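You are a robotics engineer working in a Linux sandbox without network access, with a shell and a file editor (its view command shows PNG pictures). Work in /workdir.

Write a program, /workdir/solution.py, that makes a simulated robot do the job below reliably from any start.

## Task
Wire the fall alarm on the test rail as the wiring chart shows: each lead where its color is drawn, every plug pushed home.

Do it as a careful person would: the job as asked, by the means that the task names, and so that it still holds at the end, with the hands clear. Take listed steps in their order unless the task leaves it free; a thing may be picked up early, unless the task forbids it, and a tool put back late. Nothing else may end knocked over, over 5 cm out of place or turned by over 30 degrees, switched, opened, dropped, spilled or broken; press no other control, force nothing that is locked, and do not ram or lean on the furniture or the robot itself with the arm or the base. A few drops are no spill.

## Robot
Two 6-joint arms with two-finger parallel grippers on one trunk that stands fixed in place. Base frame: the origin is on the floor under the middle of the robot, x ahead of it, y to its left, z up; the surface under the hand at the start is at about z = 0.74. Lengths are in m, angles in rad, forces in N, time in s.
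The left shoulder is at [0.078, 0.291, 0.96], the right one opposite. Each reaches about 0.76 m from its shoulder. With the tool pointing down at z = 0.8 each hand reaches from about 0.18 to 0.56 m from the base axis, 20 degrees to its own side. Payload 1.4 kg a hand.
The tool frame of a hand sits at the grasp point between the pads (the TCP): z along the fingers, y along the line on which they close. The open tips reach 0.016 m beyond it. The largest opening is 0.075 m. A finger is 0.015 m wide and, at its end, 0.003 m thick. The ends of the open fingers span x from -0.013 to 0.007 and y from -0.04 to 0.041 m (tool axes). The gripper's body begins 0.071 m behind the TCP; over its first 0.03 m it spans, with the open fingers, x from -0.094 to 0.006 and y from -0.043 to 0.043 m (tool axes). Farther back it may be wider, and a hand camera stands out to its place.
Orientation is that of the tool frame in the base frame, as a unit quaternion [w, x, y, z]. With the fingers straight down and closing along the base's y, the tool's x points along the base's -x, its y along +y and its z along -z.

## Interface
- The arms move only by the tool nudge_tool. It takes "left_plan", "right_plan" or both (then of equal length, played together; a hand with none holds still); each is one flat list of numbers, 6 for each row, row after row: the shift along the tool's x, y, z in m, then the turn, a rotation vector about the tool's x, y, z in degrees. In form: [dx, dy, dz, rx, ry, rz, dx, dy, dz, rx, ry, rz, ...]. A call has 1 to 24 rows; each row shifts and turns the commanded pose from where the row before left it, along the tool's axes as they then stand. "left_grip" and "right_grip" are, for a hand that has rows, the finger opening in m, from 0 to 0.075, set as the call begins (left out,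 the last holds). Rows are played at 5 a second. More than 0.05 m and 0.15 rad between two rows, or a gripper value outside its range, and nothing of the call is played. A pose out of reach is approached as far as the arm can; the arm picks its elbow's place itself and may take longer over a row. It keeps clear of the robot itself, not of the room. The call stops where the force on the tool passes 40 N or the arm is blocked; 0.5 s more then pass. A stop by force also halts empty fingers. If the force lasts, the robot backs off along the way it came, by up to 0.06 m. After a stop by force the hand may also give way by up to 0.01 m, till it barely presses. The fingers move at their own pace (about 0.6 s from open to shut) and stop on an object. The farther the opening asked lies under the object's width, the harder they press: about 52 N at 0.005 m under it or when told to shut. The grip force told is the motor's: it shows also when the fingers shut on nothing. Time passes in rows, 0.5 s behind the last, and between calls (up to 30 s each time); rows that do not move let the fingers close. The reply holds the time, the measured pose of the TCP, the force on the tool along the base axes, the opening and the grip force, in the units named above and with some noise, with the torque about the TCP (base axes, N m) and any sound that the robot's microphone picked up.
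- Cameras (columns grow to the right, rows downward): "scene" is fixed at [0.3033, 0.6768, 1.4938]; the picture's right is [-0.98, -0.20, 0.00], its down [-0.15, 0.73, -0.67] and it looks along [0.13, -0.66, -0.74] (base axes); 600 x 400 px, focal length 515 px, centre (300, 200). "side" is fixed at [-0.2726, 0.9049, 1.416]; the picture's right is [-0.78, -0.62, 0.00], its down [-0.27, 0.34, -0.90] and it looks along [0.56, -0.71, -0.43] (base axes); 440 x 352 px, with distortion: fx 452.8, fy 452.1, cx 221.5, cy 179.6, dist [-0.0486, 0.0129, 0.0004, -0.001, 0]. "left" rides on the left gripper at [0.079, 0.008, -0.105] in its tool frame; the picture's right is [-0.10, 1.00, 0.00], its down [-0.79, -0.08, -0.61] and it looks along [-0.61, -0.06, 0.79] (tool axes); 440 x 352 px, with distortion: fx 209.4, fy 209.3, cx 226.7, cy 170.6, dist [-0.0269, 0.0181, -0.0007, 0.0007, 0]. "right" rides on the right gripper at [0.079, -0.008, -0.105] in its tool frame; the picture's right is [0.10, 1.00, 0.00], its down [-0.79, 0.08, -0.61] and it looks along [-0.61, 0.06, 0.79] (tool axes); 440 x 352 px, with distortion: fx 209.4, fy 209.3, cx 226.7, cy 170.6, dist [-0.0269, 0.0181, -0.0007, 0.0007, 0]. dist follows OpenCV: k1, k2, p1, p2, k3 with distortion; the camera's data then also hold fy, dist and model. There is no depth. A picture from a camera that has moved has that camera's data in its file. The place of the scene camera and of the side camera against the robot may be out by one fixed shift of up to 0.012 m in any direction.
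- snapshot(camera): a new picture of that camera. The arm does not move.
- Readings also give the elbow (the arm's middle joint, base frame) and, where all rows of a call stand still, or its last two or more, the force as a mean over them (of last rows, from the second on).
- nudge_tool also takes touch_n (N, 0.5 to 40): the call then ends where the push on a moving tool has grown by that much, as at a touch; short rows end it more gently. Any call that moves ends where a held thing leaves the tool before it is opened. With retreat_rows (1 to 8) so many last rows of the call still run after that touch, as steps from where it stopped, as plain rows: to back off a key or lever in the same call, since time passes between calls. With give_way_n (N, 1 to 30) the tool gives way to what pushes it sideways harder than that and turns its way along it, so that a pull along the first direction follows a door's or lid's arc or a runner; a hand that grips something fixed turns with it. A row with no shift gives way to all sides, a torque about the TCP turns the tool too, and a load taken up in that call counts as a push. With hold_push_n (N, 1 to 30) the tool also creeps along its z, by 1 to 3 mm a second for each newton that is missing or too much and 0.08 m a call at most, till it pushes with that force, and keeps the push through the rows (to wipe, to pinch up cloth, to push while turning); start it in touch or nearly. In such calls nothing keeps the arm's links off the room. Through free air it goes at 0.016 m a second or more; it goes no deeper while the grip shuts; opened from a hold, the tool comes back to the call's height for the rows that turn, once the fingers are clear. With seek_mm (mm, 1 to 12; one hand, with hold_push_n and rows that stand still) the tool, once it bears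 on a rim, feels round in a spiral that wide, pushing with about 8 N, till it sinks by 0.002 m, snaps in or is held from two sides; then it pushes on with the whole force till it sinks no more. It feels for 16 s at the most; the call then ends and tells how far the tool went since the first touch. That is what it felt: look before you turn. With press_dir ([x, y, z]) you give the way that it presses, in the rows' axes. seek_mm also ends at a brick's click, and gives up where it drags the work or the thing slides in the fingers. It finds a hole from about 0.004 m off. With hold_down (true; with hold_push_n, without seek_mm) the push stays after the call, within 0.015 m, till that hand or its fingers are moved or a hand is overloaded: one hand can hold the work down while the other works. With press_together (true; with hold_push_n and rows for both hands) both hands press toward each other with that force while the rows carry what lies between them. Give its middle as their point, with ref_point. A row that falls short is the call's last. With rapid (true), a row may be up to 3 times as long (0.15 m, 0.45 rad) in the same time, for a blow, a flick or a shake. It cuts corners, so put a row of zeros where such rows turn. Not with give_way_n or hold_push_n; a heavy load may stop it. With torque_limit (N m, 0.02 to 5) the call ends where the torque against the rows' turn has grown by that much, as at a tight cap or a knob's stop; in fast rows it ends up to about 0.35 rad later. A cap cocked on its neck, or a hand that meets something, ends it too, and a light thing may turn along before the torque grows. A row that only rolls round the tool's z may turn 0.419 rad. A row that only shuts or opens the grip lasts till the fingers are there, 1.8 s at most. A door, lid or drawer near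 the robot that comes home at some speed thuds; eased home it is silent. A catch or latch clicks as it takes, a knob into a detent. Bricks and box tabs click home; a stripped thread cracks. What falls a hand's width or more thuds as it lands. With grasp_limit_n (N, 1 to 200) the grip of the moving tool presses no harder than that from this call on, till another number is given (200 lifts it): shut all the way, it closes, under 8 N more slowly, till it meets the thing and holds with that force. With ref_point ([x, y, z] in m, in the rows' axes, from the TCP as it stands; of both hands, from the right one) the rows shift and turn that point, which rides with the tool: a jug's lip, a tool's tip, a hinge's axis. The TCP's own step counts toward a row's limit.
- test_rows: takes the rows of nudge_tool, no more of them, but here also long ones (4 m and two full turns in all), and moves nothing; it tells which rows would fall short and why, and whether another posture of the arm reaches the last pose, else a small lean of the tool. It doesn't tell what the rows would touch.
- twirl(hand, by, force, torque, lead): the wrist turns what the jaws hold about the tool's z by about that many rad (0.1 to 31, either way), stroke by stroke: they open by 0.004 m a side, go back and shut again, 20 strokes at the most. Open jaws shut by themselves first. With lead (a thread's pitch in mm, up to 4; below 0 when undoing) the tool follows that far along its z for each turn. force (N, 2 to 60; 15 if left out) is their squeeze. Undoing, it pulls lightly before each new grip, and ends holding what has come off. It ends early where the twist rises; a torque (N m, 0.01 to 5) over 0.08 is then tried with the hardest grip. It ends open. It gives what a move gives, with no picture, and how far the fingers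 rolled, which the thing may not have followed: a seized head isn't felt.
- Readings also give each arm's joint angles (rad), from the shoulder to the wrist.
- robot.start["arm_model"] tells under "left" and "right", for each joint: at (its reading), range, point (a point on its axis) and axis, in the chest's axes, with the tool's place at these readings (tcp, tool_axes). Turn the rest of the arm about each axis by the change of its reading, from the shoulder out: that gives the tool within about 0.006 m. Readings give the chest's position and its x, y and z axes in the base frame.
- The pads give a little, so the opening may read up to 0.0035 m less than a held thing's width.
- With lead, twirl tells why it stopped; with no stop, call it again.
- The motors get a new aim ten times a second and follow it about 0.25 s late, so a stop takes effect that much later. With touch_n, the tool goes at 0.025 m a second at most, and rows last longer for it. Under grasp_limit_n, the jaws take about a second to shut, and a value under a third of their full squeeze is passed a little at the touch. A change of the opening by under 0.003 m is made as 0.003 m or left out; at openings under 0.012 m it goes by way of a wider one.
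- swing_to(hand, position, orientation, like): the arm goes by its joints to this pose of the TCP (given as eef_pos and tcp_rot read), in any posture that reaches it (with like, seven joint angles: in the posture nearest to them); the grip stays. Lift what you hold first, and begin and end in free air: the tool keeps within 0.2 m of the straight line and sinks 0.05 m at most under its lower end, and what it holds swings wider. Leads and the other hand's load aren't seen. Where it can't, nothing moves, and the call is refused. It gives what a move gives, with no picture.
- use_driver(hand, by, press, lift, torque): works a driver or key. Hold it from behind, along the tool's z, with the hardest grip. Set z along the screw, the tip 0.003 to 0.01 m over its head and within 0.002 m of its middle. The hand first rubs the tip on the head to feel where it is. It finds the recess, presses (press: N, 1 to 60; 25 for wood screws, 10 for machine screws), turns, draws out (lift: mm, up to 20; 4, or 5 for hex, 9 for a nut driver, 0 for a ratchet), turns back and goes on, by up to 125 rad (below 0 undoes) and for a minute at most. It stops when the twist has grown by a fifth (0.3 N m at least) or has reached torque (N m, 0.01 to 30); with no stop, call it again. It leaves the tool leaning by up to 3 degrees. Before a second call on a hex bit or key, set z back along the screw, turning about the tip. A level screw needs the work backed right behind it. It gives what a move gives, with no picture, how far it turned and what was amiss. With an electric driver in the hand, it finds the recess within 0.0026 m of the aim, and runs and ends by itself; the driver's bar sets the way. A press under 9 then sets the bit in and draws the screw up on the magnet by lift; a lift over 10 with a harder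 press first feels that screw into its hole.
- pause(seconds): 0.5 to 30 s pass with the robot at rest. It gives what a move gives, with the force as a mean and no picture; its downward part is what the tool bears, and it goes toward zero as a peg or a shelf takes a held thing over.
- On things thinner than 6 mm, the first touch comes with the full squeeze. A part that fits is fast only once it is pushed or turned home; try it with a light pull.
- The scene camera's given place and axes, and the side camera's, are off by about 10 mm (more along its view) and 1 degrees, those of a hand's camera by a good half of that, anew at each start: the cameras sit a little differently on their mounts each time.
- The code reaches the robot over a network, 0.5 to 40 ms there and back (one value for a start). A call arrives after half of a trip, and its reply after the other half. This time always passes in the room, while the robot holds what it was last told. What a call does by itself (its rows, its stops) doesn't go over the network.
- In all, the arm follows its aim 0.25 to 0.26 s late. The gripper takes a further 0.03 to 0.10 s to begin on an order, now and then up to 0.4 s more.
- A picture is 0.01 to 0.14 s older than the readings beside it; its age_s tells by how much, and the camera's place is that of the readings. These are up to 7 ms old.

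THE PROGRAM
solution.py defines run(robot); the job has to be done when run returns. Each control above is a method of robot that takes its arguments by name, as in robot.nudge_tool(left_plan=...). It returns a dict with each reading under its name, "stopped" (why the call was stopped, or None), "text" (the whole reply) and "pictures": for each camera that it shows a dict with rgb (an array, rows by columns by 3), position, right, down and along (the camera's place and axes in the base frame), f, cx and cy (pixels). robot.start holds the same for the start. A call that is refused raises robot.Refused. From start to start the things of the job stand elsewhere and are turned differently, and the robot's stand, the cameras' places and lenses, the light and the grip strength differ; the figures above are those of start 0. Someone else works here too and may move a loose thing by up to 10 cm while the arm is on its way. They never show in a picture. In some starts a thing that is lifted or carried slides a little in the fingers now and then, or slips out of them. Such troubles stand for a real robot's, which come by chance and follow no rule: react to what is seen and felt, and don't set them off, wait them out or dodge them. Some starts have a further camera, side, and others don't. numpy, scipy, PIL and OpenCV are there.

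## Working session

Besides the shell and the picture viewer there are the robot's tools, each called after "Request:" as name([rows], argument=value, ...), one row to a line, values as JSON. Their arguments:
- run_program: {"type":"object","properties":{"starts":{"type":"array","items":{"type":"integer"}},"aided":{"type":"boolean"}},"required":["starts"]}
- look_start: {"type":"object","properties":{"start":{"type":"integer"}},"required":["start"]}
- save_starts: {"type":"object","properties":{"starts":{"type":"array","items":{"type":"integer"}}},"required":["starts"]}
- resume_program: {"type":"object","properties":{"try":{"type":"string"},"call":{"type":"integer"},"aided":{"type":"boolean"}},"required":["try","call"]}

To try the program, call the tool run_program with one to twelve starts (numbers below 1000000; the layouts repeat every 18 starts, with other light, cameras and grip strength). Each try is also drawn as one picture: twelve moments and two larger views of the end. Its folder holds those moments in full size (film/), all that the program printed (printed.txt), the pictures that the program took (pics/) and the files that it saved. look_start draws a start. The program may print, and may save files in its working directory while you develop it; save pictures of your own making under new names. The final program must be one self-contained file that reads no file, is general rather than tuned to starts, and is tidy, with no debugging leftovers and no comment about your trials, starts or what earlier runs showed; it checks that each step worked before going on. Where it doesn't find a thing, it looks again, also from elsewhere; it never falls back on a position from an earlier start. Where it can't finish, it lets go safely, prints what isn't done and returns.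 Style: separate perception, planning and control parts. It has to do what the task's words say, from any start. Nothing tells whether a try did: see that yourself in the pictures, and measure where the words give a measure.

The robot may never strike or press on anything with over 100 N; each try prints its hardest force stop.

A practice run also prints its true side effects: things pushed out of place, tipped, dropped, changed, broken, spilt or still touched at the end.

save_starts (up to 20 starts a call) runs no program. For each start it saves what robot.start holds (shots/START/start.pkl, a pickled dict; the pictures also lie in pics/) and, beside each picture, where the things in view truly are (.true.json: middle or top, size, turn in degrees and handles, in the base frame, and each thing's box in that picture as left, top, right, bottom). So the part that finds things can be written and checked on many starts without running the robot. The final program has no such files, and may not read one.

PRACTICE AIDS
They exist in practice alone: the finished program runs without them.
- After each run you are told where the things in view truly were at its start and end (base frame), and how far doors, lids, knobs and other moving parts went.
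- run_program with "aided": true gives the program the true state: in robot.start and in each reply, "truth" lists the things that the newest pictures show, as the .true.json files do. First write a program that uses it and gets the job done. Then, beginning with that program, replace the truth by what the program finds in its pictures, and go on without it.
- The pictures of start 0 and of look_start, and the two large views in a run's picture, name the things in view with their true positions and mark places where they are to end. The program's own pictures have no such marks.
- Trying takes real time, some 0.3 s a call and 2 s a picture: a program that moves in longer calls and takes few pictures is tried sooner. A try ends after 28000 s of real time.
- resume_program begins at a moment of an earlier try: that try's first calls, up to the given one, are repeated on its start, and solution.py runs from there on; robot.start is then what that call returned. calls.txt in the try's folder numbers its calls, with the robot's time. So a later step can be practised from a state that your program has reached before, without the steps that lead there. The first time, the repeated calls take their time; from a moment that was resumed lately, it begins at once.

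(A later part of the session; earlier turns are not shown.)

```bash
cd /workdir; cat src/p7_job.py
```

```text
class Worker:
    """One arm with its camera, and what it can do with a plug."""

    # Where the pin aims, beside and above the socket's middle, on each try.
    AIMS = np.array([[0, 0], [0, 0], [0, -2], [0, 2]]) / 1000
    # Forces ahead and down (N), stroke after stroke. The hard ones would squash a pinched lead, and are a last resort.
    STROKES = ((8, 3), (20, 6), (20, 10))
    HARD_STROKES = ((20, 15), (27, 12), (33, 14))
    MOST_STALLS = 4
    LAST_STROKE = (17, 6)
    MOST_PULLS = (14, 14, 7)    # how hard a lead may pull on the first tries to plug it in, and on the later ones (N)
    TOLERANCES = np.r_[0.003, 0.0007, 0.0007, np.radians([3, 1, 1])]
    EMPTY = 0.002           # fingers that shut farther than this hold no plug
    ON_LEAD = 0.0015        # the opening that holds a lead lightly

    def __init__(self, arm, bench, planner):
        self.arm, self.hand, self.bench, self.planner = arm, arm.hand, bench, planner
        self.calibration = arm.calibration
        self.held = None        # the plug in the fingers, in the tool frame
        self.origin = None      # from where that plug has last been carried

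    # ---- moving and looking ----

    def travel(self, goal, opening=None):
        """Go to a tool pose by a way through free air."""
        points = hand_points(max(self.arm.width, opening or 0))
        if self.held:
            points = np.vstack([points, place(self.held.pose, plug_points(self.held.colour))])
        for _ in range(1 if self.held else 2):
            if self.arm.follow(self.planner.route(self.hand, self.arm.joints, goal, points), opening=opening, still=5):
                return
            self.check_grip()
        raise Failure(f"the {self.hand} arm is blocked")

    def move(self, goal, **options):
        """Go straight to a tool pose."""
        if not self.arm.follow(self.arm.line(goal), **options):
            self.check_grip()
            raise Failure(f"the {self.hand} arm was stopped")

    def look(self):
        view, blockers = self.arm.picture(), self.bench.blockers()
        if self.held:
            blockers.append((plug_parts() + [pin_part(self.held.colour)], self.arm.tool() @ self.held.pose))
        before = self.arm.tool()  #DBG
        self.calibration.locate(view, blockers)
        view.hidden = self.bench.hidden(view)
        log("   look", self.hand, len(view.marks), difference(before, self.arm.tool()) * S)  #DBG
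        return view

    def check_grip(self):
        if self.held and self.arm.width < self.EMPTY:
            self.held = None
            raise Failure("the plug has slipped out")

    def check_held(self):
        """Measure the plug in the fingers anew."""
        self.check_grip()
        view = self.look()
        before = self.held  #DBG
        self.held = measure_held(view, self.held)
        log("   held", difference(before.pose, self.held.pose) * S, "misfit %.2f width %.4f" % (self.held.misfit, self.arm.width))  #DBG
        return view

    def tip_from(self, frame):
        """Where the tip of the held plug is, as a step from a frame."""
        return difference(frame, self.arm.tool() @ tip_of(self.held))

    def gap(self, socket):
        """How far the held plug is from its home in a socket."""
        return PIN_LENGTH[self.held.colour] - self.tip_from(self.bench.socket(socket))[0]

    def tool_for(self, tip):
        return tip @ inverse(tip_of(self.held))

    def holds_body(self):
        return self.arm.width > BODY_WIDTH - 0.003

    def can_push(self, socket):
        return self.holds_body() and self.planner.can_push(self.hand, self.held, socket)

    # ---- picking up and laying down ----

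    def look_at(self, frame):
        """Look steeply down on a place, and take in what lies there."""
        self.travel(self.planner.lookout_over(self.hand, frame), PICK_OPENING)
        view = self.look()
        self.bench.note(view)
        return view

    def look_over(self, plug):
        """Find a plug anew from above. Gives the plug as it lies now, and the view."""
        self.bench.forget(plug)
        view = self.look_at(plug.pose)
        seen = self.bench.nearest(plug, 0.04)
        if seen is None:
            raise Failure("the plug is no longer where it was")
        return seen, view

    def pick_up(self, plug, grip, overview):
        """Take a lying plug and lift it. With the view from above, the one from its end tells its height and slope."""
        self.travel(grip.tool(plug.pose, PICK_OPENING, HOVER), PICK_OPENING)
        view = self.look()
        self.calibration.settle(overview)
        seen = fit_resting([overview, view], plug)
        log("   seen", difference(plug.pose, seen.pose) * S, "misfit %.2f" % seen.misfit)  #DBG
        if seen.misfit > 0.22:
            seen = plug if plug.misfit < 0.13 else None
        if seen is None or self.planner.grip_room(grip, seen.pose, margin=-0.05) < -0.003:
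            raise Failure("the plug does not lie as it seemed to")
        self.origin = self.take(seen, grip, view).pose
        self.lift(plug, self.bench.is_crossed(plug))

    def lift(self, plug, crossed):
        """Lift the plug that has just been taken, out from under other leads, and measure it in the fingers."""
        self.bench.forget(plug)
        if crossed:
            self.shed()
        rise = CARRY_Z - (self.arm.tool() @ self.held.pose)[2, 3]
        self.move(shift(0, 0, max(rise, 0.02)) @ self.arm.tool(), pace=0.02)
        view = self.check_held()
        if self.holds_body() and not is_flipped(self.held.pose) and shows_pin(view, self.held):
            log("   REVERSED")  #DBG
            self.held.pose = self.held.pose @ spin(z=180)

    def shed(self):
        """Draw the held plug back with its pin pointing down, so that leads that lie across it slide off."""
        self.carry(self.planner.way_out(self.hand, self.held, self.arm.tool() @ self.held.pose))

    def unwind(self, socket, side):
        """Free the held plug's pin of a lead that has wound round it."""
        for plug in self.planner.way_round(self.hand, self.held, socket, side):
            self.carry(plug)
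            self.look()  #DBG

    def carry(self, plug):
        """Bring the held plug slowly and straight into a pose."""
        self.move(plug @ inverse(self.held.pose), pace=0.01, still=2)

    def take(self, guess, grip, view):
        """Come down on a plug, watching it on the way, and close the fingers. Gives it as it lay."""
        above = self.arm.tool()
        try:
            self.move(grip.tool(refine(view, guess).pose, PICK_OPENING, 0.022), pace=0.01)
            plug = refine(self.look(), guess)
            for height in (0.018, 0.016):
                error = difference(self.arm.tool(), grip.tool(plug.pose, PICK_OPENING, height))
                if abs(error[1]) > 0.002 or np.linalg.norm(error[3:]) > 0.04:
                    log("   correct", error * S)  #DBG
                    self.move(self.arm.tool() @ step(error), pace=0.004, still=3)
            self.move(grip.tool(plug.pose, PICK_OPENING), pace=0.004)
            plug = refine(self.look(), plug)
            log("   hand off", (inverse(plug.pose) @ self.arm.tool() - inverse(plug.pose) @ grip.tool(plug.pose, PICK_OPENING))[:3, 3] * 1e3)  #DBG
            self.sink(plug, grip)
            self.close_on(plug, grip)
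        except Failure:
            self.arm.grip(PICK_OPENING)
            self.move(above, pace=0.02)
            self.bench.note(self.look())
            raise
        return plug

    def sink(self, plug, grip):
        """Make sure that the fingertips reach down to the plug's axis."""
        goal = grip.tool(plug.pose, BODY_WIDTH)
        gap = self.arm.tool()[2, 3] - goal[2, 3]
        if gap > 0.0015:
            self.move(shift(0, 0, -min(gap, 0.006)) @ self.arm.tool(), still=2)
        if place(self.arm.tool(), FINGER_TIP)[2] > max(plug.pose[2, 3] + 0.002, place(goal, FINGER_TIP)[2] + 0.004):
            raise Tangled("the fingers are held up")

    def close_on(self, plug, grip):
        """Shut the fingers on a plug. Where they jam on its edges, lean the hand and shut them again."""
        for other in [grip] + self.planner.leaning_grips(grip, plug.pose):
            if other is not grip:
                log("   lean", other.lean)  #DBG
                self.arm.grip(PICK_OPENING)
                self.move(other.tool(plug.pose, PICK_OPENING), pace=0.004, still=2)
            held = Plug(plug.colour, between_pads(inverse(self.arm.tool()) @ plug.pose))
            self.arm.grip(0)
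            log("   closed %.4f" % self.arm.width, held.pose[:3, 3] * 1e3)  #DBG
            if self.arm.width < (self.EMPTY if grip.along else BODY_WIDTH - 0.003):
                raise Failure("the fingers have missed the plug")
            if self.arm.width < BODY_WIDTH:
                self.held = held
                return
        raise Tangled("the fingers do not close flat on the plug")

    def set_down(self, rest):
        """Carry the held plug to a place and lower it onto the table. Gives where it has come to lie."""
        log("  lay down at", place(inverse(self.calibration.rail()), rest[:3, 3]) * 1e3, "%.0f" % heading(rest))  #DBG
        try:
            self.travel(shift(0, 0, CARRY_Z - LYING_Z) @ rest @ inverse(levelled(self.held.pose)))
        except Failure:
            if not self.held:
                raise
            rest = laid_flat(self.arm.tool() @ self.held.pose)
        self.check_held()
        tool = rest @ inverse(levelled(self.held.pose))
        lowest = place(tool, hand_points(PICK_OPENING))[:, 2].min()
        tool = shift(0, 0, max(TABLE_Z + 0.002 - lowest, 0.001)) @ tool
        if self.arm.follow(self.arm.line(shift(0, 0, 0.025) @ tool), pace=0.015, still=0):
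            self.arm.follow(self.arm.line(tool), pace=0.005)
        plug, self.held = Plug(self.held.colour, rest, 0.1, 0.5), None
        self.bench.lying.append(plug)
        return plug

    def lay_down(self, takers, tried):
        """Leave the held plug on the table, where the hands named will find it easy to take."""
        self.set_down(self.planner.place_to_leave(self.hand, self.held, self.origin, takers, tried))
        self.bench.note(self.let_go(shift(0, 0, HOVER + 0.015)))

    def regrip(self, tried):
        """Set the held plug down, loosen the fingers, and tilt the hand over into the work grip."""
        rest = None
        if self.holds_body() and not is_flipped(self.held.pose):
            rest = self.planner.place_to_regrip(self.hand, self.held, self.origin, tried)
        if rest is None:
            raise Failure("the plug has to be taken in another grip")
        log("  REGRIP")  #DBG
        plug, grip = self.set_down(rest), Grip(self.hand)
        try:
            self.arm.grip(LOOSE_OPENING)
            self.move(grip.tool(plug.pose, LOOSE_OPENING), pace=0.004)
            self.follow_slide(plug, grip)
            self.close_on(plug, grip)
        except Failure:
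            self.bench.note(self.let_go(shift(0, 0, HOVER + 0.015)))
            raise
        self.origin = plug.pose
        self.lift(plug, crossed=self.bench.loose(plug.colour) == 1 or self.bench.is_crossed(plug))

    def follow_slide(self, plug, grip):
        """Go after a plug that its lead shifts along between the loosened fingers."""
        for _ in range(2):
            slide = measure_slide(self.look(), plug)
            plug.pose = plug.pose @ shift(slide, 0, 0)
            if self.planner.grip_room(grip, plug.pose, margin=-0.05) < -0.003:
                raise Failure("the plug has slid out of reach")
            self.move(grip.tool(plug.pose, LOOSE_OPENING), pace=0.004)
            if abs(slide) < 0.008:
                return

    def tug(self, grip, stretch, goal):
        """Take a stretch of lead from the table and draw it to the goal."""
        tool = shift(0, 0, -0.004) @ grip.tool(stretch, PICK_OPENING)
        self.travel(shift(0, 0, HOVER) @ tool, PICK_OPENING)
        try:
            self.move(shift(0, 0, 0.015) @ tool, pace=0.015, still=0)
            self.pinch(tool)
            self.move(shift(0, 0, 0.012) @ tool, pace=0.01, still=0)
            self.move(grip.tool(goal, PICK_OPENING, 0.006), pace=0.01)
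        except Failure as failure:
            raise Tugged(failure) from failure
        finally:
            self.bench.note(self.let_go(shift(0, 0, HOVER + 0.015)))

    def pinch(self, tool):
        """Shut the fingers on a lead that lies on the table, reaching lower where they pass over it."""
        for lower in (0, 0.003):
            self.move(shift(0, 0, -lower) @ tool, pace=0.004, opening=PICK_OPENING)
            self.arm.grip(self.ON_LEAD)
            log("   tug width %.4f" % self.arm.width)  #DBG
            if self.arm.width > self.ON_LEAD + 0.001:
                return
        raise Failure("the fingers have missed the lead")

    def let_go(self, away):
        """Open the fingers, shift the hand away and look at what it has left."""
        self.held = None
        self.arm.grip(PICK_OPENING)
        self.move(away @ self.arm.tool(), pace=0.02)
        return self.look()

    # ---- plugging in ----

    def deliver(self, socket, tried):
        """Bring the held plug into its socket. It is taken anew where it does not sit right in the fingers."""
        for regrips_left in (3, 2, 1, 0):
            if self.can_push(socket) and self.plug_in(socket):
                return
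            if regrips_left:
                self.regrip(tried)
                tried = tried + [self.origin]
        raise Failure("the plug does not stay right in the fingers")

    def plug_in(self, socket):
        """Carry the held plug to its socket, push it home and let go. False where it has moved in the fingers."""
        came_from = self.origin
        for misses, aim in enumerate(self.AIMS):
            mouth = self.bench.socket(socket)
            self.travel(self.tool_for(mouth @ shift(-RUN_IN - 0.01, 0, CARRY_Z - mouth[2, 3])))
            self.origin = self.arm.tool() @ self.held.pose
            self.check_held()
            if not self.can_push(socket):
                return False
            self.move(self.tool_for(mouth @ shift(-RUN_IN, *aim)), pace=0.01)
            log("   at -18", self.tip_from(mouth) * S, self.arm.force)  #DBG
            if np.hypot(*self.arm.force[:2]) > self.MOST_PULLS[min(misses, 2)]:
                self.origin = came_from
                raise Failure("the lead is caught on something")
            self.line_up(socket, aim)
            if self.seat(socket):
                return True
        raise Failure("the plug does not find its socket")

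    def seat(self, socket, was_home=False):
        """Push the held plug home and let go. False where it has been drawn back instead, for another try.

        A plug that goes in, but will not snap home, most likely pinches a lead, and has to be freed of it.
        """
        stalls = self.bench.stalls
        entered = self.push(socket, self.STROKES + self.HARD_STROKES * (stalls[socket] >= self.MOST_STALLS))
< truncated lines 316-371 >
...      free = self.stroke(mouth, np.clip(length - 0.002 - self.tip_from(mouth)[0], 0.004, 0.012), *forces)
            if self.arm.snapped:
                self.stroke(mouth, 0.003, *self.LAST_STROKE)
                return True
            tip = self.tip_from(mouth)
            if tip[0] < least or np.hypot(*tip[1:3]) > np.clip(tip[0], 0.006, 0.0075):
                return False
            if tip[0] > 0.005 and abs(tip[2]) > 0.003 and forces == self.STROKES[0]:
                log("   caught")  #DBG
                self.held.pose = tipped(self.held, -tip[2])
            least = max(least, 0.005)
            if not free and self.planner.clearance(place(self.arm.tool(), hand_points(BODY_WIDTH))) < 0.003:
                break
        return self.tip_from(mouth)[0] > 0.004 + length / 3

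    def draw_back(self, socket):
        """Take the pin back from a socket, out of it if need be. False where it sticks fast."""
        mouth = self.bench.socket(socket)
        for force in (4, 12, 20, 20, 26):
            if self.tip_from(mouth)[0] > 0.002:
                self.stroke(mouth, -0.012, force, 0)
        if self.tip_from(mouth)[0] > 0.004:
            return False
        self.arm.relax()
        self.move(shift(*-mouth[:3, 0] * (0.04 + self.tip_from(mouth)[0])) @ self.arm.tool(), pace=0.01, still=2)
        self.origin = self.arm.tool() @ self.held.pose
        self.shed()
        return True

    def leave(self, socket):
        """Let go of a plug in a socket, and see whether it is home."""
        self.arm.relax()
        colour = self.held.colour
        self.bench.seat(socket, colour, self.arm.snapped, None if self.arm.snapped else self.gap(socket))
        log("  left", socket, "snapped" if self.arm.snapped else "NOT SNAPPED")  #DBG
        view = self.let_go(shift(-0.012, 0, HOVER))
        self.bench.note_socket(view, socket, colour, PINCH_GAP)
        self.bench.note(view)


# ======================================================================================
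# The job
# ======================================================================================

class Job:
    """Finds the rail, the chart and the plugs, and then joins one plug after the other to its socket."""

    SIDE = {"left": 1, "right": -1}
    # Places of the TCP: x, y to the hand's own side, z, tilt.
    PARKED = (0.27, 0.42, 1.0, 0)
    LOOKOUTS = [(0.34, 0.15, 0.93, 25), (0.34, 0.04, 0.93, 25), (0.29, 0.10, 0.92, 0),
                (0.29, 0.33, 0.92, 0), (0.34, 0.32, 0.93, 25)]
    SPARE_LOOKOUTS = [(0.36, 0.20, 0.92, 35), (0.36, 0.10, 0.92, 35), (0.33, 0.0, 0.95, 30), (0.31, 0.24, 0.94, 18)]
    WIDE_SEARCH = dict(reach=(0.14, 0.04), depths=np.arange(-0.07, 0.071, 0.01), rolls=(-4, -2, 0, 2, 4),
                       yaws=(-8, -4, 0, 4, 8))
    NARROW_SEARCH = dict(reach=(0.02, 0.02), depths=(-0.01, 0, 0.01), rolls=(-1.5, 0, 1.5), yaws=(0,))
    MOST_STEPS = 150
    MOST_TUGS = 4                           # after so many, a plug is taken although a lead lies across it
    MOST_PRESSES = {False: 6, True: 2}      # by whether the plug has been heard to snap home

    def __init__(self, robot):
        self.calibration = Calibration(robot.start, {hand: Chain(robot.start, hand) for hand in HANDS})
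        self.bench = Bench(self.calibration)
        self.planner = Planner(self.calibration, self.bench)
        self.workers = {hand: Worker(Arm(robot, hand, self.calibration), self.bench, self.planner) for hand in HANDS}
        self.parked = set()
        self.history = []           # each setback, with the plug that it befell
        self.presses = Counter()    # socket: how often its plug has been pushed again
        self.tugs = Counter()       # colour: how often its lead has been drawn across the table
        self.put_off = False        # whether the last plug looked at was left for later

    def lookout(self, hand, x, y, z, tilt):
        return hand_pose([x, self.SIDE[hand] * y, z], tilt=tilt)

    def park(self, hand):
        if hand not in self.parked:
            self.workers[hand].travel(self.lookout(hand, *self.PARKED))
            self.parked.add(hand)

    def use(self, hand):
        """The worker of this hand, with the other one out of its way."""
        self.park(HANDS[1 - HANDS.index(hand)])
        self.parked.discard(hand)
        return self.workers[hand]

    # ---- getting to know the bench ----

    def survey(self):
        """Gauge both arms on the rail, read the chart and find the plugs."""
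        views = []
        for hand in HANDS:
            views += self.find_rail(self.use(hand))
            self.bench.wiring = self.bench.wiring or self.find_wiring(self.workers[hand])
        if not self.bench.wiring:
            raise Failure("the wiring chart cannot be read")
        for view in views:
            self.calibration.settle(view)
            self.bench.note(view)

    def find_rail(self, worker):
        """Look about until the rail has been found in two pictures at least. Gives all the views taken."""
        views, located = [], 0
        for lookouts in (self.LOOKOUTS, self.SPARE_LOOKOUTS):
            for lookout in lookouts:
                worker.move(self.lookout(worker.hand, *lookout), opening=WIDE_OPEN, still=5)
                views.append(worker.arm.picture())
            self.calibration.find_mount(views)
            for view in sorted(views[-len(lookouts):], key=lambda view: -view.read_pose[0, 2]):
                search = (self.WIDE_SEARCH, self.NARROW_SEARCH, self.NARROW_SEARCH, None)[min(located, 3)]
                located += self.calibration.locate(view, search=search)
            log("survey", worker.hand, [len(view.marks) for view in views], self.calibration.state[:4] * 1000)  #DBG
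            if located >= 2:
                return views
        raise Failure(f"the {worker.hand} hand's camera does not find the rail")

    def find_wiring(self, worker):
        for y, z, tilt in ((0.12, 1.02, 46), (0.03, 1.0, 52), (0.2, 1.04, 42)):
            worker.travel(self.lookout(worker.hand, self.calibration.rail()[0, 3] - 0.08, y, z, tilt))
            wiring = read_chart(worker.look(), self.calibration.rail())
            log("chart", wiring)  #DBG
            if wiring:
                return wiring
        return None

    def setbacks(self, plug):
        """What has gone wrong with a plug at the place where it now lies."""
        return [failure for failure, other in self.history
                if other.colour == plug.colour and distance(other.pose, plug.pose) < 0.03]

    def tried(self, colour):
        """The places where something has gone wrong with a plug of this colour."""
        return [plug.pose for _, plug in self.history if plug.colour == colour]

    def look_for_strays(self):
        """Look for the loose end of each half-wired lead that has got out of sight."""
        for socket in self.bench.empty():
            colour, ends = self.bench.wiring[socket], [socket, self.bench.partner(socket)]
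            if self.bench.loose(colour) == 1 and all(plug.colour != colour for plug in self.bench.lying):
                log("STRAY", colour)  #DBG
                middle = self.calibration.rail() @ shift(-LEAD_SAG, SOCKET_Y[ends].mean(), -0.03)
                self.use(hand_over(middle)).look_at(middle)

    def next_job(self):
        """The plug and socket to join next. Where none is known, or only a hopeless one, the table is searched."""
        self.look_for_strays()
        job = self.planner.next_job(self.setbacks)
        hands = sorted(HANDS, key=lambda hand: hand in self.parked)
        for hand, lookout in itertools.product(hands, self.LOOKOUTS + self.SPARE_LOOKOUTS * (job is None)):
            if job and len(self.setbacks(job[0])) % 4 != 3:
                break
            worker = self.use(hand)
            worker.travel(self.lookout(hand, *lookout), WIDE_OPEN)
            self.bench.note(worker.look())
            job = self.planner.next_job(self.setbacks)
        return job

    def inspect(self):
        """Look at every socket once more."""
        for hand in sorted(HANDS, key=lambda hand: hand in self.parked):
            worker, rail = self.use(hand), self.calibration.rail()
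            for y in (0.11, 0.32):
                worker.travel(hand_pose(place(rail, [-0.06, self.SIDE[hand] * y, 0.13]), tilt=10), WIDE_OPEN)
                view = worker.look()
                known = [plug.colour for plug in self.bench.lying]
                for socket, colour in enumerate(self.bench.wiring):
                    in_view = abs(SOCKET_Y[socket] - self.SIDE[hand] * y) < 0.1
                    if in_view and (socket in self.bench.seated or colour not in known):
                        self.bench.note_socket(view, socket, colour, LEAST_GAP)

    # ---- the whole ----

    def join(self, plug, socket):
        """One step toward getting this plug into this socket. A closer look may put another plug first, once."""
        setbacks = self.setbacks(plug)
        grip = self.planner.choose_grip(plug, self.planner.plugging_hands(socket), setbacks)
        log("JOIN", plug.colour, socket, place(inverse(self.calibration.rail()), plug.pose[:3, 3]) * 1e3, "%.0f" % heading(plug.pose), "t=%.0f" % max(w.arm.reply["clock"] for w in self.workers.values()))  #DBG
        plug, overview = self.use(grip.hand if grip else hand_over(plug.pose)).look_over(plug)
        first, its_socket = self.planner.next_job(self.setbacks)
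        self.put_off = first is not plug and not self.put_off
        log("  PUT OFF" if self.put_off else "  go")  #DBG
        if not self.put_off:
            self.fetch(plug, its_socket if first is plug else socket, overview, setbacks)

    def fetch(self, plug, socket, overview, setbacks):
        """Take a plug that has just been seen from above to its socket, or else to a better place."""
        hands = self.planner.plugging_hands(socket)
        grip = self.planner.choose_grip(plug, hands, setbacks)
        log("  over", socket, place(inverse(self.calibration.rail()), plug.pose[:3, 3]) * 1e3, "%.0f misfit %.2f" % (heading(plug.pose), plug.misfit), grip and tuple(vars(grip).values()))  #DBG
        last = type(setbacks[-1]) if setbacks else None
        covered = self.tugs[plug.colour] < self.MOST_TUGS and self.bench.is_covered(overview, plug)
        log("  covered" * covered)  #DBG
        if grip is None or covered or last is Tangled or (len(setbacks) > 1 and last is not Tugged):
            self.shift_by_lead(plug, self.bench.trail(plug))
        if grip is None:
            raise Failure("the plug is out of reach")
        worker = self.use(grip.hand)
        try:
            worker.pick_up(plug, grip, overview)
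            if grip.hand not in hands:
                raise Failure("the plug has to be taken by the other hand")
            worker.deliver(socket, self.tried(plug.colour))
        finally:
            if worker.held:
                worker.lay_down(hands, self.tried(plug.colour))

    def shift_by_lead(self, plug, trail):
        """Draw a plug into the open by its lead. Returns only where the lead cannot be reached."""
        plan = self.planner.plan_tug(plug.colour, plug.pose, trail, self.tried(plug.colour))
        log("TUG", plug.colour, plan and (tuple(vars(plan[0]).values()), plan[1][:2, 3] * 1e3, plan[2][:2, 3] * 1e3))  #DBG
        if plan:
            grip, stretch, goal = plan
            self.tugs[plug.colour] += 1
            worker = self.use(grip.hand)
            worker.tug(grip, stretch, goal)
            self.bench.forget(plug)
            worker.look_at(goal @ inverse(stretch) @ plug.pose)
            raise Tugged("the plug had to be drawn out by its lead")

    def seek(self):
        """Bring out a plug that no view makes out, by the lead where that is likely to end."""
        missing = [self.bench.wiring[socket] for socket in self.bench.empty()]
        for colour in self.planner.dice.permutation(missing)[:1]:
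            frame = self.planner.hiding_place(colour)
            log("SEEK", colour, None if frame is None else frame[:2, 3] * 1e3)  #DBG
            if frame is None:
                raise Failure(f"the {colour} lead is nowhere to be seen")
            self.use(hand_over(frame)).look_at(frame)
            if all(plug.colour != colour for plug in self.bench.lying):
                self.shift_by_lead(Plug(colour, frame), [frame])

    def press_again(self, socket):
        """Push a plug that stands out. Where it has to be drawn out, it is put in anew."""
        hands, tried = self.planner.plugging_hands(socket), self.tried(self.bench.seated[socket])
        worker = self.use(hands[self.presses[socket] % len(hands)])
        self.presses[socket] += 1
        log("PRESS", socket, self.bench.proud[socket])  #DBG
        try:
            worker.press_home(socket)
            if worker.held:
                worker.deliver(socket, tried)
        finally:
            if worker.held:
                worker.lay_down(hands, tried)

    def to_press(self):
        return [socket for socket in self.bench.proud
                if self.presses[socket] < self.MOST_PRESSES[socket in self.bench.snapped]]

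    def work(self):
        self.survey()
        for _ in range(self.MOST_STEPS):
            job = None
            try:
                if self.to_press():
                    self.press_again(self.to_press()[0])
                elif self.bench.empty():
                    job = self.next_job()
                    if job:
                        self.join(*job)
                    else:
                        self.inspect()
                        self.seek()
                else:
                    self.inspect()
                    if not self.bench.empty() and not self.to_press():
                        return
            except (Failure, np.linalg.LinAlgError, cv2.error) as failure:
                log("FAILURE", failure)  #DBG
                if job:
                    self.history.append((failure, job[0]))

    def left_to_do(self):
        """What is not done, in words."""
        return [f"the plug in socket {socket + 1} is not home" if socket in self.bench.seated
                else f"socket {socket + 1} has no plug" for socket in range(len(SOCKET_Y))
                if socket not in self.bench.seated or socket in self.bench.proud]

    def withdraw(self):
        for hand, worker in self.workers.items():
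            if worker.held:
                worker.let_go(shift(-0.012, 0, HOVER))
            self.park(hand)


def run(robot):
    job = Job(robot)
    for task in (job.work, job.withdraw):
        try:
            task()
        except Failure as failure:
            print("Stopped:", failure)
    if job.left_to_do():
        print("Not done:", "; ".join(job.left_to_do()))
    print("failures", [(str(f)[-22:], p.colour) for f, p in job.history], dict(job.presses), "t=%.0f" % max(w.arm.reply["clock"] for w in job.workers.values()))  #DBG
```

```bash
cd /workdir; cat src/p6_control.py src/p5_planning.py
```

```text
# ======================================================================================
# Control
# ======================================================================================

class Arm:
    """Moves one arm along joint paths and makes up for the friction of its soft joints."""

    SLACK = np.radians([0.15, 0.85, 0.6, 0.85, 0.6, 0.55])     # how far each joint trails its command
    FINE = np.radians([0.03, 0.04, 0.05, 0.08, 0.1, 0.15])    # smaller errors of a joint are left alone
    JERK = np.radians([0.05, 0.12, 0.12, 0.17, 0.2, 0.25])    # how far a sticking joint may miss a small step
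    STIFFNESS = np.array([80, 80, 80, 10, 10, 10])            # N m / rad
    LASTING_FORCE = 21                                        # a harder push is soon stopped as blocked
    MAX_ROWS = 24

    def __init__(self, robot, hand, calibration):
        self.robot, self.hand, self.calibration = robot, hand, calibration
        self.chain = calibration.chains[hand]
        self.side = np.zeros(6)         # the way each joint was last driven
        self.snapped = False            # whether a catch has been heard to take
        self.read(robot.start)
        self.commanded = self.joints    # where the last move left the command

    def read(self, reply):
        joints = np.array(reply[f"{self.hand}_joint angles"])[Chain.JOINTS]
        tool, slope = self.chain.slopes(joints)
        slope, rounding = slope[:3], np.array(reply[f"{self.hand}_eef_pos"]) - tool[:3, 3]
        self.joints = joints + slope.T @ np.linalg.solve(slope @ slope.T + 0.04 * np.eye(3), rounding)
        self.width = reply[f"{self.hand}_grip_width"]
        self.force = np.array(reply.get(f"{self.hand}_mean force", reply[f"{self.hand}_wrist_force"]))
        self.reply = reply  #DBG

    def tool(self):
        return self.calibration.tool(self.hand, self.joints)

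    def joints_for(self, tool):
        return self.calibration.joints_for(self.hand, tool, self.joints)[0]

    def command(self):
        """The joints' present command in free air, as the readings tell it."""
        return self.joints + self.SLACK * self.side

    def rows(self, start, end, pace):
        """The rows that lead the command from one set of joint angles to another."""
        for count in itertools.count(1):
            poses = [self.chain.forward(start + (end - start) * i / count) for i in range(count + 1)]
            rows = np.array([difference(a, b) for a, b in zip(poses, poses[1:])])
            if np.linalg.norm(rows[:, :3], axis=1).max() < pace and np.linalg.norm(rows[:, 3:], axis=1).max() < 0.14:
                return list(rows)

    def play(self, commands, pace=0.04, still=4, opening=None):
        """Lead the command through these joint angles, the first being where it stands. False if stopped."""
        rows = [row for pair in zip(commands, commands[1:]) for row in self.rows(*pair, pace)] + [np.zeros(6)] * still
        grip = {} if opening is None else {f"{self.hand}_grip": float(opening)}
        for first in range(0, len(rows), self.MAX_ROWS):
            plan = np.array(rows[first:first + self.MAX_ROWS]) * np.repeat([1, 180 / np.pi], 3)
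            try:
                reply = self.robot.nudge_tool(**{f"{self.hand}_plan": plan.ravel().tolist()}, **grip)
            except self.robot.Refused as refusal:
                raise Failure(f"a move was refused: {refusal}") from refusal
            self.read(reply)
            self.snapped |= any(sound in str(reply.get("heard")) for sound in ("snap", "click"))
            if reply.get("heard"): log("   heard", reply["heard"])  #DBG
            if reply["stopped"]:
                log("   STOP", self.hand, reply["stopped"][:70], self.force)  #DBG
                self.side, self.commanded = np.zeros(6), self.joints
                return False
        self.commanded = commands[-1]
        return True

    def follow(self, path, **options):
        """Bring the joints along a path of joint angles. False if stopped."""
        commands, aim = [self.command()], self.joints
        for joints in path:
            moves = np.abs(joints - aim) > self.FINE
            self.side = np.where(moves, np.sign(joints - aim), self.side)
            aim = np.where(moves, joints, aim)
            commands.append(aim + self.SLACK * self.side)
        return self.play(commands, **options)

    def line(self, goal, start=None):
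        """Joint path of a straight move of the true tool."""
        start = self.tool() if start is None else start
        span = difference(start, goal)
        count = int(np.ceil(max(np.linalg.norm(span[:3]) / 0.025, np.linalg.norm(span[3:]) / 0.1, 1e-9)))
        path = [self.joints]
        for i in range(count):
            path.append(self.calibration.joints_for(self.hand, start @ step(span * (i + 1) / count), path[-1])[0])
        return path[1:]

    def small_step(self, goal, point, tolerances):
        """Joint angles that best bring a frame on the tool to its goal, sparing joints that would jerk."""
        frame = self.tool() @ point
        _, points, axes = self.chain.walk(self.joints)
        slope = np.hstack([np.cross(axes, frame[:3, 3] - points) @ frame[:3, :3], axes @ frame[:3, :3]])
        slope = slope.T / tolerances[:, None]
        error = difference(frame, goal) / tolerances
        best = error @ error, np.zeros(6)
        for used in map(np.array, itertools.product((False, True), repeat=6)):
            change = np.linalg.pinv(slope * used) @ error
            jerk = self.JERK * used * np.where(change * self.side > 0, 1, 2)
            cost = ((slope @ change - error) ** 2).sum() + ((slope * jerk) ** 2).sum()
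            best = min(best, (cost, change), key=lambda entry: entry[0])
        return self.joints + best[1]

    def stroke(self, start, point, direction, feed, force, down):
        """Feed the tool from a pose along a direction, while a point of it presses ahead and down (N).

        The soft wrist takes up the whole force first, and the stiff joints then sweep from behind to
        ahead. The other way round, the push would pass beside the pin and wedge it. False if stopped.
        """
        def ahead(way):
            return self.joints_for(shift(*way * direction) @ start)

        tool, points, axes = self.chain.walk(self.calibration.true_joints(self.hand, self.joints))
        levers = place(tool, point) - points
        brace = np.cross(axes, levers) @ (direction * force - levers[3] / levers[3, 2] * down) / self.STIFFNESS
        change = ahead(0.01) - ahead(0)
        self.side = np.where(np.abs(change) > self.FINE, np.sign(change), 0)
        slack, brief = self.SLACK * self.side, force > self.LASTING_FORCE
        behind = [ahead(-0.003) - slack + brace] * (1 if brief else 2)
        sweep = [ahead(way) + slack + brace for way in np.linspace(-0.003, feed + 0.003, 2 if brief else 9)]
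        return self.play([self.commanded, *behind, *sweep, ahead(feed / 2)], still=2)

    def relax(self):
        """Stop pressing on what the tool touches."""
        self.play([self.commanded, self.joints], still=0)
        self.side = np.zeros(6)

    def grip(self, opening):
        return self.play([self.commanded], still=3, opening=opening)

    def picture(self):
        return View(self.hand, self.robot.snapshot(camera=self.hand)["pictures"][self.hand], self.joints, self.width)


# ======================================================================================
# Planning
# ======================================================================================

PICK_OPENING = 0.027
LOOSE_OPENING = 0.018   # the fingers slide on a plug, but do not let it swing round
WORK_TILT = 40          # the fingers point forward by this much, so that the palm passes over the units
GRIP_BACK = 0.002       # the fingertips close this far behind the body's middle, to stay clear of the units
FLATTEST_TILT = 44      # any more, and the camera would touch the table
HOVER = 0.045           # height above a grasp from which the hand looks and comes down
CARRY_Z = 0.818         # a plug carried this high passes over the seated ones
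RUN_IN = 0.018          # the straight way to a socket is short, so that the plug sweeps no lead along
LEAD_REACH = 0.28       # how far from its mate a plug may be put down
LEAD_SAG = 0.13         # how far a wired lead hangs out from the rail
TUG_LENGTH = 0.08
LEANS = (0, 6, -6, 12, -12, 17, -17, 22, -22, 28, -28)


def hand_pose(position, yaw=0.0, tilt=0.0, lean=0.0):
    """Tool pose with the fingers down, tilted toward the heading and leaning about it (degrees)."""
    return shift(*position) @ spin(z=yaw) @ spin(x=lean) @ spin(y=-tilt) @ spin(y=180)


def hand_points(opening):
    """Points on the outside of the fingers, the palm and the camera (tool frame)."""
    zs = np.linspace(-0.07, FINGER[0, 0], 18)
    near, far, thick = (np.interp(zs, FINGER[::-1, 0], xs[::-1]) for xs in (FINGER[:, 1], FINGER_BACK, FINGER[:, 3]))
    fingers = [np.c_[near + share * (far - near), side * (opening / 2 + thick), zs]
               for side in (1, -1) for share in np.linspace(0, 1, 5)]
    palm = [[x, side * y, z] for x, y in PALM for side in (1, -1) for z in (-0.071, -0.09, -0.12, -0.16)]
    camera = [corners([0.059, -y, -0.128], [0.099, y, -0.088]) for y in (0.011, 0.031)]
    return np.vstack(fingers + palm + camera)


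def plug_points(colour):
    half = np.array([BODY_LENGTH, BODY_WIDTH, BODY_WIDTH]) / 2
    return np.vstack([corners(-half, half), [half[0] + PIN_LENGTH[colour], 0, 0]])


def hand_over(frame):
    """The hand on whose side a place lies."""
    return HANDS[int(frame[1, 3] < 0)]


def is_flipped(held):
    """Whether the fingers point at the tail of the plug in them, and not at its pin."""
    return held[0, 0] > 0


def levelled(held):
    """A plug's pose in the fingers once it is set on the table, which rights one that has tipped too far."""
    tilt = np.degrees(np.arctan(-held[2, 0] / held[0, 0]))
    return shift(*held[:3, 3]) @ spin(y=min(FLATTEST_TILT - tilt, 0)) @ pose(held[:3, :3])


def box_distance(points, low, high):
    """Least distance of points from a box; below zero where some are inside."""
    beyond = np.maximum(np.subtract(low, points), np.subtract(points, high))
    return (np.linalg.norm(np.maximum(beyond, 0), axis=-1) + np.minimum(beyond.max(-1), 0)).min()


@dataclass(frozen=True)
class Grip:
    """A way to take a lying plug by its sides."""
    hand: str
    tilt: float = WORK_TILT
    lean: float = 0.0
    flip: float = 0.0       # 180 where the fingers point at the plug's tail
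    along: float = 0.0      # how far from the body's middle toward the pin the fingertips close

    @property
    def fit_for_work(self):
        return self.tilt == WORK_TILT and not self.flip and not self.along

    def tool(self, plug, opening, height=0.0):
        """Tool pose with the fingertips round the plug and just clear of the table, or that much farther back."""
        frame = upright(plug) @ shift(self.along, 0, 0) @ spin(z=self.flip)
        tilt = min(self.tilt, FLATTEST_TILT - np.degrees(np.arcsin(frame[2, 0])))
        frame = frame @ spin(x=self.lean)
        tool = hand_pose([-GRIP_BACK * self.fit_for_work, 0, 0], tilt=tilt) @ shift(*-FINGER_TIP)
        half = np.array([FINGER[0, 1], opening / 2 + FINGER[0, 3], 0])
        lowest = place(frame @ tool, FINGER_TIP + corners(-half, half))[:, 2].min()
        floor = TABLE_Z + np.clip(frame[2, 3] - LYING_Z, -0.002, np.inf if self.fit_for_work else 0.001)
        floor += 0.0025 * max(1 - abs(self.lean) / 20, 0.2)
        return frame @ shift(0, 0, height + (floor - lowest) / frame[2, 2]) @ tool

    def sweep(self, plug):
        """Points that the hand passes through as it comes down on the plug."""
        return np.vstack([place(self.tool(plug, PICK_OPENING, height), hand_points(PICK_OPENING))
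                          for height in np.linspace(0, HOVER, 4)])

    def window(self, plug):
        """Points between the fingers, above the plug; a lead that runs there would be caught in the hand."""
        points = itertools.product((0, -0.012), (-0.005, 0.005), np.arange(-0.05, 0.01, 0.005))
        return place(self.tool(plug, PICK_OPENING), list(points))


class Planner:
    """Chooses plugs, grips, resting places and routes."""

    UNIT_DEPTH = 0.07
    DOME = ([0.005, -0.305, 0], [0.055, -0.255, 0.09])
    STAND = ([-0.3, -0.45, 0.0], [0.17, 0.45, 0.92])

    def __init__(self, calibration, bench):
        self.calibration, self.bench = calibration, bench
        self.dice = np.random.default_rng(0)

    def clearance(self, points):
        """Least distance of points from the units, the seated plugs and the robot's stand."""
        boxes = [([0, middle - width / 2, -0.05], [self.UNIT_DEPTH, middle + width / 2, top])
                 for middle, width, top in UNITS] + [self.DOME]
        boxes += [([-BODY_LENGTH - TAIL_LENGTH, SOCKET_Y[index] - 0.008, -0.008], [0, SOCKET_Y[index] + 0.008, 0.008])
                  for index in self.bench.seated]
        low, high = np.array(boxes).transpose(1, 0, 2)[:, :, None]
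        return min(box_distance(place(inverse(self.calibration.rail()), points), low, high),
                   box_distance(points, *self.STAND))

    def lead_clearance(self, points):
        """Least distance of points from the stiff stretch of lead behind each seated plug."""
        local = place(inverse(self.calibration.rail()), points)
        return min((box_distance(local, [-0.068, y - 0.006, -0.015], [-0.04, y + 0.006, 0.003])
                    for y in SOCKET_Y[list(self.bench.seated)]), default=np.inf)

    def reach(self, hand, tool, margin=0.06):
        """Joint angles for a tool pose well inside the arm's range, or None."""
        joints, reached = self.calibration.joints_for(hand, tool, self.calibration.chains[hand].zero, margin)
        return joints if reached and joints[2] > 0.55 + 5 * margin else None

    # ---- which plug, which hand ----

    def next_job(self, setbacks):
        """The plug and socket to join next.

        A lead that is begun is finished; leads on top or near the rail come before others. No plug or lead should
        hang in the way of those still to be taken.
        """
        to_rail = inverse(self.calibration.rail())
        hands = {socket: self.plugging_hands(socket) for socket in self.bench.empty()}
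        spaces = {plug: place(to_rail, self.space_needed(plug)) for plug in self.bench.lying}
        buried = {colour: 1.6 * self.bench.lies_under(colour) for colour in PIN_LENGTH}
        log("   under", [colour for colour in buried if buried[colour]])  #DBG

        def cost(job):
            plug, socket = job
            total = 2 * doubt(plug) + 0.6 * len(setbacks(plug))
            if self.direct_grip(plug.pose, hands[socket]):
                bar = [-0.075, SOCKET_Y[socket] - 0.008, -0.04], [0, SOCKET_Y[socket] + 0.008, 0.008]
                total += sum(np.clip(2 - box_distance(space, *bar) / 0.008, 0, 2)
< truncated lines 288-320 >
...(-0.045, -0.09)]
        bends.append(place(plug.pose, [-0.17, 0, 0]))
        lead = np.vstack([np.linspace(*ends, 40) for ends in zip(bends, bends[1:])])
        gap = np.linalg.norm((lead[:, None] - place(mate.pose, patch(-0.035, 0.04, 0)))[..., :2], axis=2).min()
        return np.clip(2 - gap / 0.018, 0, 1)

    def overhang(self, colour, sockets):
        """How many plugs of other colours lie where a lead between these sockets will hang."""
        low, high = sorted(SOCKET_Y[sockets])
        bodies = (place(inverse(self.calibration.rail()) @ plug.pose, plug_parts()[0])
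                  for plug in self.bench.lying if plug.colour != colour)
        return sum(np.clip(1 - box_distance(body, [-LEAD_SAG, low, -1], [0, high, 1]) / 0.03, 0, 1) for body in bodies)

    def off_middle(self, frame):
        """How far a place lies from the line midway between the rail and the stand."""
        return abs(frame[0, 3] - (self.calibration.rail()[0, 3] + self.STAND[1][0]) / 2)

    def space_needed(self, plug):
        """Points of a lying plug and of the hand that will take it."""
        grip = self.direct_grip(plug.pose, HANDS) or Grip(HANDS[0], tilt=20)
        return np.vstack([place(plug.pose, plug_points(plug.colour)), grip.sweep(plug.pose)])

    def plugging_hands(self, socket):
        """The hands that can push a plug into this socket, the nearer one first."""
        hands = HANDS if self.bench.socket(socket)[1, 3] > 0 else HANDS[::-1]
        tool = self.bench.home(socket) @ hand_pose([-0.009, 0, 0.011], tilt=WORK_TILT)
        return [hands[0]] + [hand for hand in hands[1:] if self.reach(hand, tool) is not None]

    def can_push(self, hand, held, socket):
        """Whether a hand holds a plug well, and such that it has the room and the reach to push it home."""
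        tool = self.bench.home(socket) @ inverse(held.pose)
        along, _, up = place(inverse(held.pose), FINGER_TIP)
        points = place(tool, hand_points(BODY_WIDTH))
        return (held.misfit < 0.7 and not is_flipped(held.pose) and 27 < np.degrees(np.arcsin(held.pose[2, 0])) < 52
                and along > -0.009 and abs(up) < 0.0058 and self.reach(hand, tool, 0.025) is not None
                and self.clearance(points) > 0.001 and points[:, 2].min() > TABLE_Z + 0.005)

    def grip_room(self, grip, plug, margin=0.06):
        """How much room the hand has as it takes the plug this way; far below zero where it is out of reach."""
        points, window = grip.sweep(plug), grip.window(plug)
        room = self.clearance(np.vstack([points, window]))
        tools = (grip.tool(plug, PICK_OPENING, height) for height in (0, HOVER))
        if (room > -0.01 and self.lead_clearance(window) > 0
                and all(self.reach(grip.hand, tool, margin) is not None for tool in tools)):
            return min(room, max(self.lead_clearance(points), 0) + 0.0025)
        return -1.0

    def direct_grip(self, plug, hands, leans=LEANS[:9]):
        """The least leaning grip in which one of these hands can take a plug and push it in at once, or None."""
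        grips = (Grip(hand, lean=lean) for lean in leans for hand in hands)
        return next((grip for grip in grips if self.grip_room(grip, plug) > 0.003), None)

    def choose_grip(self, plug, hands, setbacks):
        """The best grip on a plug, if possible a direct one. After setbacks, other grips get their turn."""
        places = {0.0: 0, -0.012: 5, BODY_LENGTH / 2 + PIN_LENGTH[plug.colour] / 2 + 0.003: 5}

        def trouble(grip):
            detour = 7 + grip.flip / 60 + (grip.tilt / 20 if grip.along else abs(grip.tilt - 20) / 80)
            if grip.hand in hands and not grip.flip and grip.along <= 0:
                detour = 0 if grip.fit_for_work else detour - 4
            return (grip.lean / 8) ** 2 / 2 + places[grip.along] + detour

        grips = [Grip(*choice) for choice in itertools.product(
            dict.fromkeys([*hands, *HANDS]), (WORK_TILT, 20, 0), LEANS, (0, 180), places)]
        costs = {grip: trouble(grip) + 3 * max(len(setbacks) - 2, 0) * self.dice.random() for grip in grips}
        best, least = None, np.inf
        for grip in sorted(grips, key=costs.get):
            if costs[grip] >= least:
                break
            room = self.grip_room(grip, plug.pose)
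            total = costs[grip] + (max(0.005 - room, 0) / 0.0015) ** 2
            if room > 0 and total < least:
                best, least = grip, total
        return best

    def leaning_grips(self, grip, plug):
        """Like grips for a plug that stands on an edge, with the hand leaning to either side."""
        roll = (np.degrees(np.arctan2(plug[2, 1], plug[2, 2])) + 45) % 90 - 45
        first = np.copysign(19, -roll if grip.flip else roll)
        grips = [replace(grip, lean=lean) for lean in (first, -first) if abs(lean - grip.lean) > 8]
        return [other for other in grips if self.grip_room(other, plug, margin=0) > 0.001]

    def lookout_over(self, hand, frame):
        """A tool pose from which the camera looks steeply down on a place."""
        for tilt in (3, 15, 30, 45):
            tool = hand_pose(frame[:3, 3], yaw=0, tilt=tilt) @ shift(0, 0, -0.14)
            tool[0, 3] = max(tool[0, 3], self.STAND[1][0] + 0.07)
            tool[2, 3] = max(tool[2, 3], TABLE_Z + 0.145)
            if self.reach(hand, tool) is not None:
                break
        return tool

    def can_carry(self, hand, held, plugs):
        """Whether a hand has the room and the reach to bring its plug into all these poses."""
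        tools = [plug @ inverse(held.pose) for plug in plugs]
        points = np.vstack([place(tool, hand_points(BODY_WIDTH)) for tool in tools])
        return (self.clearance(points) > 0.004 and points[:, 2].min() > TABLE_Z
                and all(self.reach(hand, tool, 0) is not None for tool in tools))

    def way_out(self, hand, held, start):
        """Where to take a held plug so that leads slide off it: back, with the pin pointing down."""
        ways = itertools.product((0.07, 0.045, 0.02), (40, 20, 0))
        for back, dip in sorted(ways, key=lambda way: -way[0] - way[1] / 900):
            rise = 0.005 + (BODY_LENGTH / 2 + PIN_LENGTH[held.colour]) * np.sin(np.radians(dip))
            plugs = [shift(0, 0, share * rise) @ start @ shift(-share * back, 0, 0) @ spin(y=share * dip)
                     for share in (1 / 3, 2 / 3, 1)]
            if self.can_carry(hand, held, plugs):
                log("   way out", back, dip)  #DBG
                return plugs[-1]
        return start

    def way_round(self, hand, held, socket, side):
        """Poses that unwind a lead which runs over a held plug's pin to one side (1 is left, -1 is right).

        The pin dips and turns to that side, so that the lead slips off its tip, and comes back high above the lead.
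        """
        for turn, back in itertools.product((80, 60, 40), (0.11, 0.08)):
            plugs = [self.bench.socket(socket) @ shift(-back, 0, height) @ spin(z=side * yaw) @ spin(y=dip)
                     for height, yaw, dip in ((0.02, turn / 2, 45), (0.02, turn, 45), (0.08, turn, 45),
                                              (0.08, turn, -10), (0.08, 0, -10))]
            if self.can_carry(hand, held, plugs):
                log("   way round", side, turn, back)  #DBG
                return plugs
        return []

    # ---- shifting a plug on the table ----

    def unrest(self, colour, rest, origin, tried):
        """How bad a place is for a plug that comes from the origin: crowded, on leads, far from its mate, or tried."""
        others = [other for other in self.bench.lying if distance(other.pose, origin) > 0.015]
        mates = self.bench.homes(colour) or [other.pose for other in others if other.colour == colour]
        spine = patch(-0.035, 0.045, 0)[::10]
        gaps = [np.linalg.norm(place(rest, spine)[:, None] - place(other.pose, spine), axis=2).min()
                for other in others if distance(other.pose, rest) < 0.13]
        return (sum(3 * max(1 - gap / 0.045, 0) for gap in gaps)
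                + sum(40 * max(distance(rest, mate) - LEAD_REACH, 0) for mate in mates)
                + sum(0.8 * max(1 - distance(rest, frame) / 0.05, 0) for frame in tried)
                + 6 * self.bench.clutter(place(rest, patch(-0.03, 0.045, 0.016)), but=colour))

    def resting_places(self, hand, held, origin, tried):
        """The places where a hand can set its plug down, the best first: near to its origin, and in the open."""
        def cost(rest):
            return (10 * distance(rest, origin) + abs(wrap(heading(rest) - heading(origin))) / 90
                    + abs(heading(rest)) / 200 + self.unrest(held.colour, rest, origin, tried))

        rail = self.calibration.rail()
        ys = place(inverse(rail), origin[:3, 3])[1] + np.arange(-0.2, 0.201, 0.025)
        rests = [shift(*place(rail, [x, y, 0])[:2], LYING_Z) @ spin(z=angle) for y in ys
                 for x in (-0.05, -0.07, -0.09, -0.115, -0.14, -0.17, -0.2) for angle in range(-180, 180, 15)]
        for rest in sorted(rests, key=cost)[:800]:
            tool = rest @ inverse(levelled(held.pose))
            if (self.clearance(place(tool, hand_points(PICK_OPENING))) > 0.008
                    and all(self.reach(hand, shift(0, 0, height) @ tool) is not None for height in (0, HOVER))):
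                yield rest

    def place_to_regrip(self, hand, held, origin, tried):
        """Where a hand can set its plug down and tilt over into the work grip, or None."""
        return next((rest for rest in self.resting_places(hand, held, origin, tried)
                     if all(self.grip_room(Grip(hand), rest @ spin(z=swing)) > 0.006 for swing in (-6, 6))), None)

    def place_to_leave(self, hand, held, origin, takers, tried):
        """Where a hand can leave its plug, so that a taker gets a direct grip on it once the lead has sprung back."""
        def sprung(rest, swing):
            return rest @ step(0.35 * difference(rest, laid_flat(origin))) @ spin(z=swing)

        second_best = None
        for rest in self.resting_places(hand, held, origin, tried):
            if all(self.direct_grip(frame, takers, LEANS[:3]) for frame in (sprung(rest, -12), sprung(rest, 12), rest)):
                return rest
            if second_best is None and distance(rest, origin) > 0.04:
                second_best = rest
        return laid_flat(origin) if second_best is None else second_best

    def hiding_place(self, colour):
        """Where a plug that cannot be made out most likely lies: where its lead looks thick, or nears an edge."""
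        lead = self.bench.leads[colour] > 0.5
        thickness = cv2.distanceTransform(lead.astype(np.uint8), cv2.DIST_L2, 5)[lead] * TABLE_CELL
        known = [plug.pose for plug in self.bench.lying if plug.colour == colour] + self.bench.homes(colour)
        places = [(100 * min(thick, 0.008) + 3 * self.off_middle(shift(*cell)) + 0.3 * self.dice.random(), shift(*cell))
                  for cell, thick in zip(TABLE_GRID[lead], thickness)
                  if all(distance(shift(*cell), frame) > 0.06 for frame in known)]
        return max(places, key=lambda entry: entry[0], default=(0, None))[1]

    def plan_tug(self, colour, plug, trail, tried):
        """How to draw a plug into the open by its lead: a grip, the stretch to take, and where to bring that.

        The lead is taken on the trail behind the plug, where it lies alone. None where it cannot be reached.
        """
        def awkwardness(stretch):
            return (40 * min(distance(stretch, frame) for frame in trail) + 5 * distance(stretch, plug)
                    + 10 * self.bench.clutter(place(stretch, patch(-0.012, 0.012, 0.02))) + 0.2 * self.dice.random())

        def badness(way):
            along = way[:3, 3] @ (stretch - plug)[:3, 3] / (TUG_LENGTH * distance(stretch, plug))
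            return 10 * self.off_middle(way @ plug) - along + self.unrest(colour, way @ plug, plug, tried) / 2

        ways = [shift(TUG_LENGTH * np.cos(angle), TUG_LENGTH * np.sin(angle), 0) for angle in np.arange(18) * np.pi / 9]
        hands = HANDS if plug[1, 3] > 0 else HANDS[::-1]
        stretches = [stretch for stretch in self.bench.stretches(colour) if 0.04 < distance(stretch, plug) < 0.2]
        for stretch in sorted(stretches, key=awkwardness):
            grips = [Grip(hand, tilt, flip=flip) for tilt in (0, 20) for hand in hands for flip in (0, 180)]
            grips = [grip for grip in grips if self.grip_room(grip, stretch) > 0.003]
            for way, grip in itertools.product(sorted(ways, key=badness)[:4], grips):
                half = shift(*way[:3, 3] / 2)
                if all(self.grip_room(grip, part @ stretch) > 0.003 for part in (half, way)):
                    return grip, stretch, way @ stretch
        return None

    # ---- routes ----

    def straight(self, hand, start, end):
        """Joint path on which the TCP runs straight between two postures."""
        first, last = (self.calibration.tool(hand, joints) for joints in (start, end))
        count = int(np.ceil(max(distance(first, last) / 0.04, np.abs(end - start).max() / 0.2, 1)))
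        path = []
        for share in np.arange(1, count) / count:
            joints = start + (end - start) * share
            tool = self.calibration.tool(hand, joints)
            tool[:3, 3] = first[:3, 3] + (last[:3, 3] - first[:3, 3]) * share
            on_line, reached = self.calibration.joints_for(hand, tool, joints)
            path.append(on_line if reached else joints)
        return path + [end]

    def route(self, hand, start, goal, points):
        """Joint path to a tool pose that keeps these points of the hand clear of the rail and the table."""
        def solve(tool):
            return self.calibration.joints_for(hand, tool, self.calibration.chains[hand].zero)[0]

        def room(postures):
            swept = np.vstack([place(self.calibration.tool(hand, joints), points) for joints in postures])
            return min(self.clearance(swept), swept[:, 2].min() - TABLE_Z - 0.035)

        ends, end = [self.calibration.tool(hand, start), goal], solve(goal)
        wanted = min(0.018, room([start, end]) - 0.002)
        best = None
        for back, rise in ((0, None), (0, 0.0), (0.03, 0.0), (0, 0.04), (0.05, 0.04), (0.02, 0.09), (0.02, 0.15)):
            top = max(tool[2, 3] for tool in ends) + (rise or 0)
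            vias = [] if rise is None else [solve(shift(-back, 0, top - tool[2, 3]) @ tool) for tool in ends]
            stops = [start, *vias, end]
            path = [joints for pair in zip(stops, stops[1:]) for joints in self.straight(hand, *pair)]
            found = room([between for a, b in zip([start] + path, path) for between in ((a + b) / 2, b)])
            if best is None or found > best[0]:
                best = found, path
            if found >= wanted:
                break
        return best[1]
```

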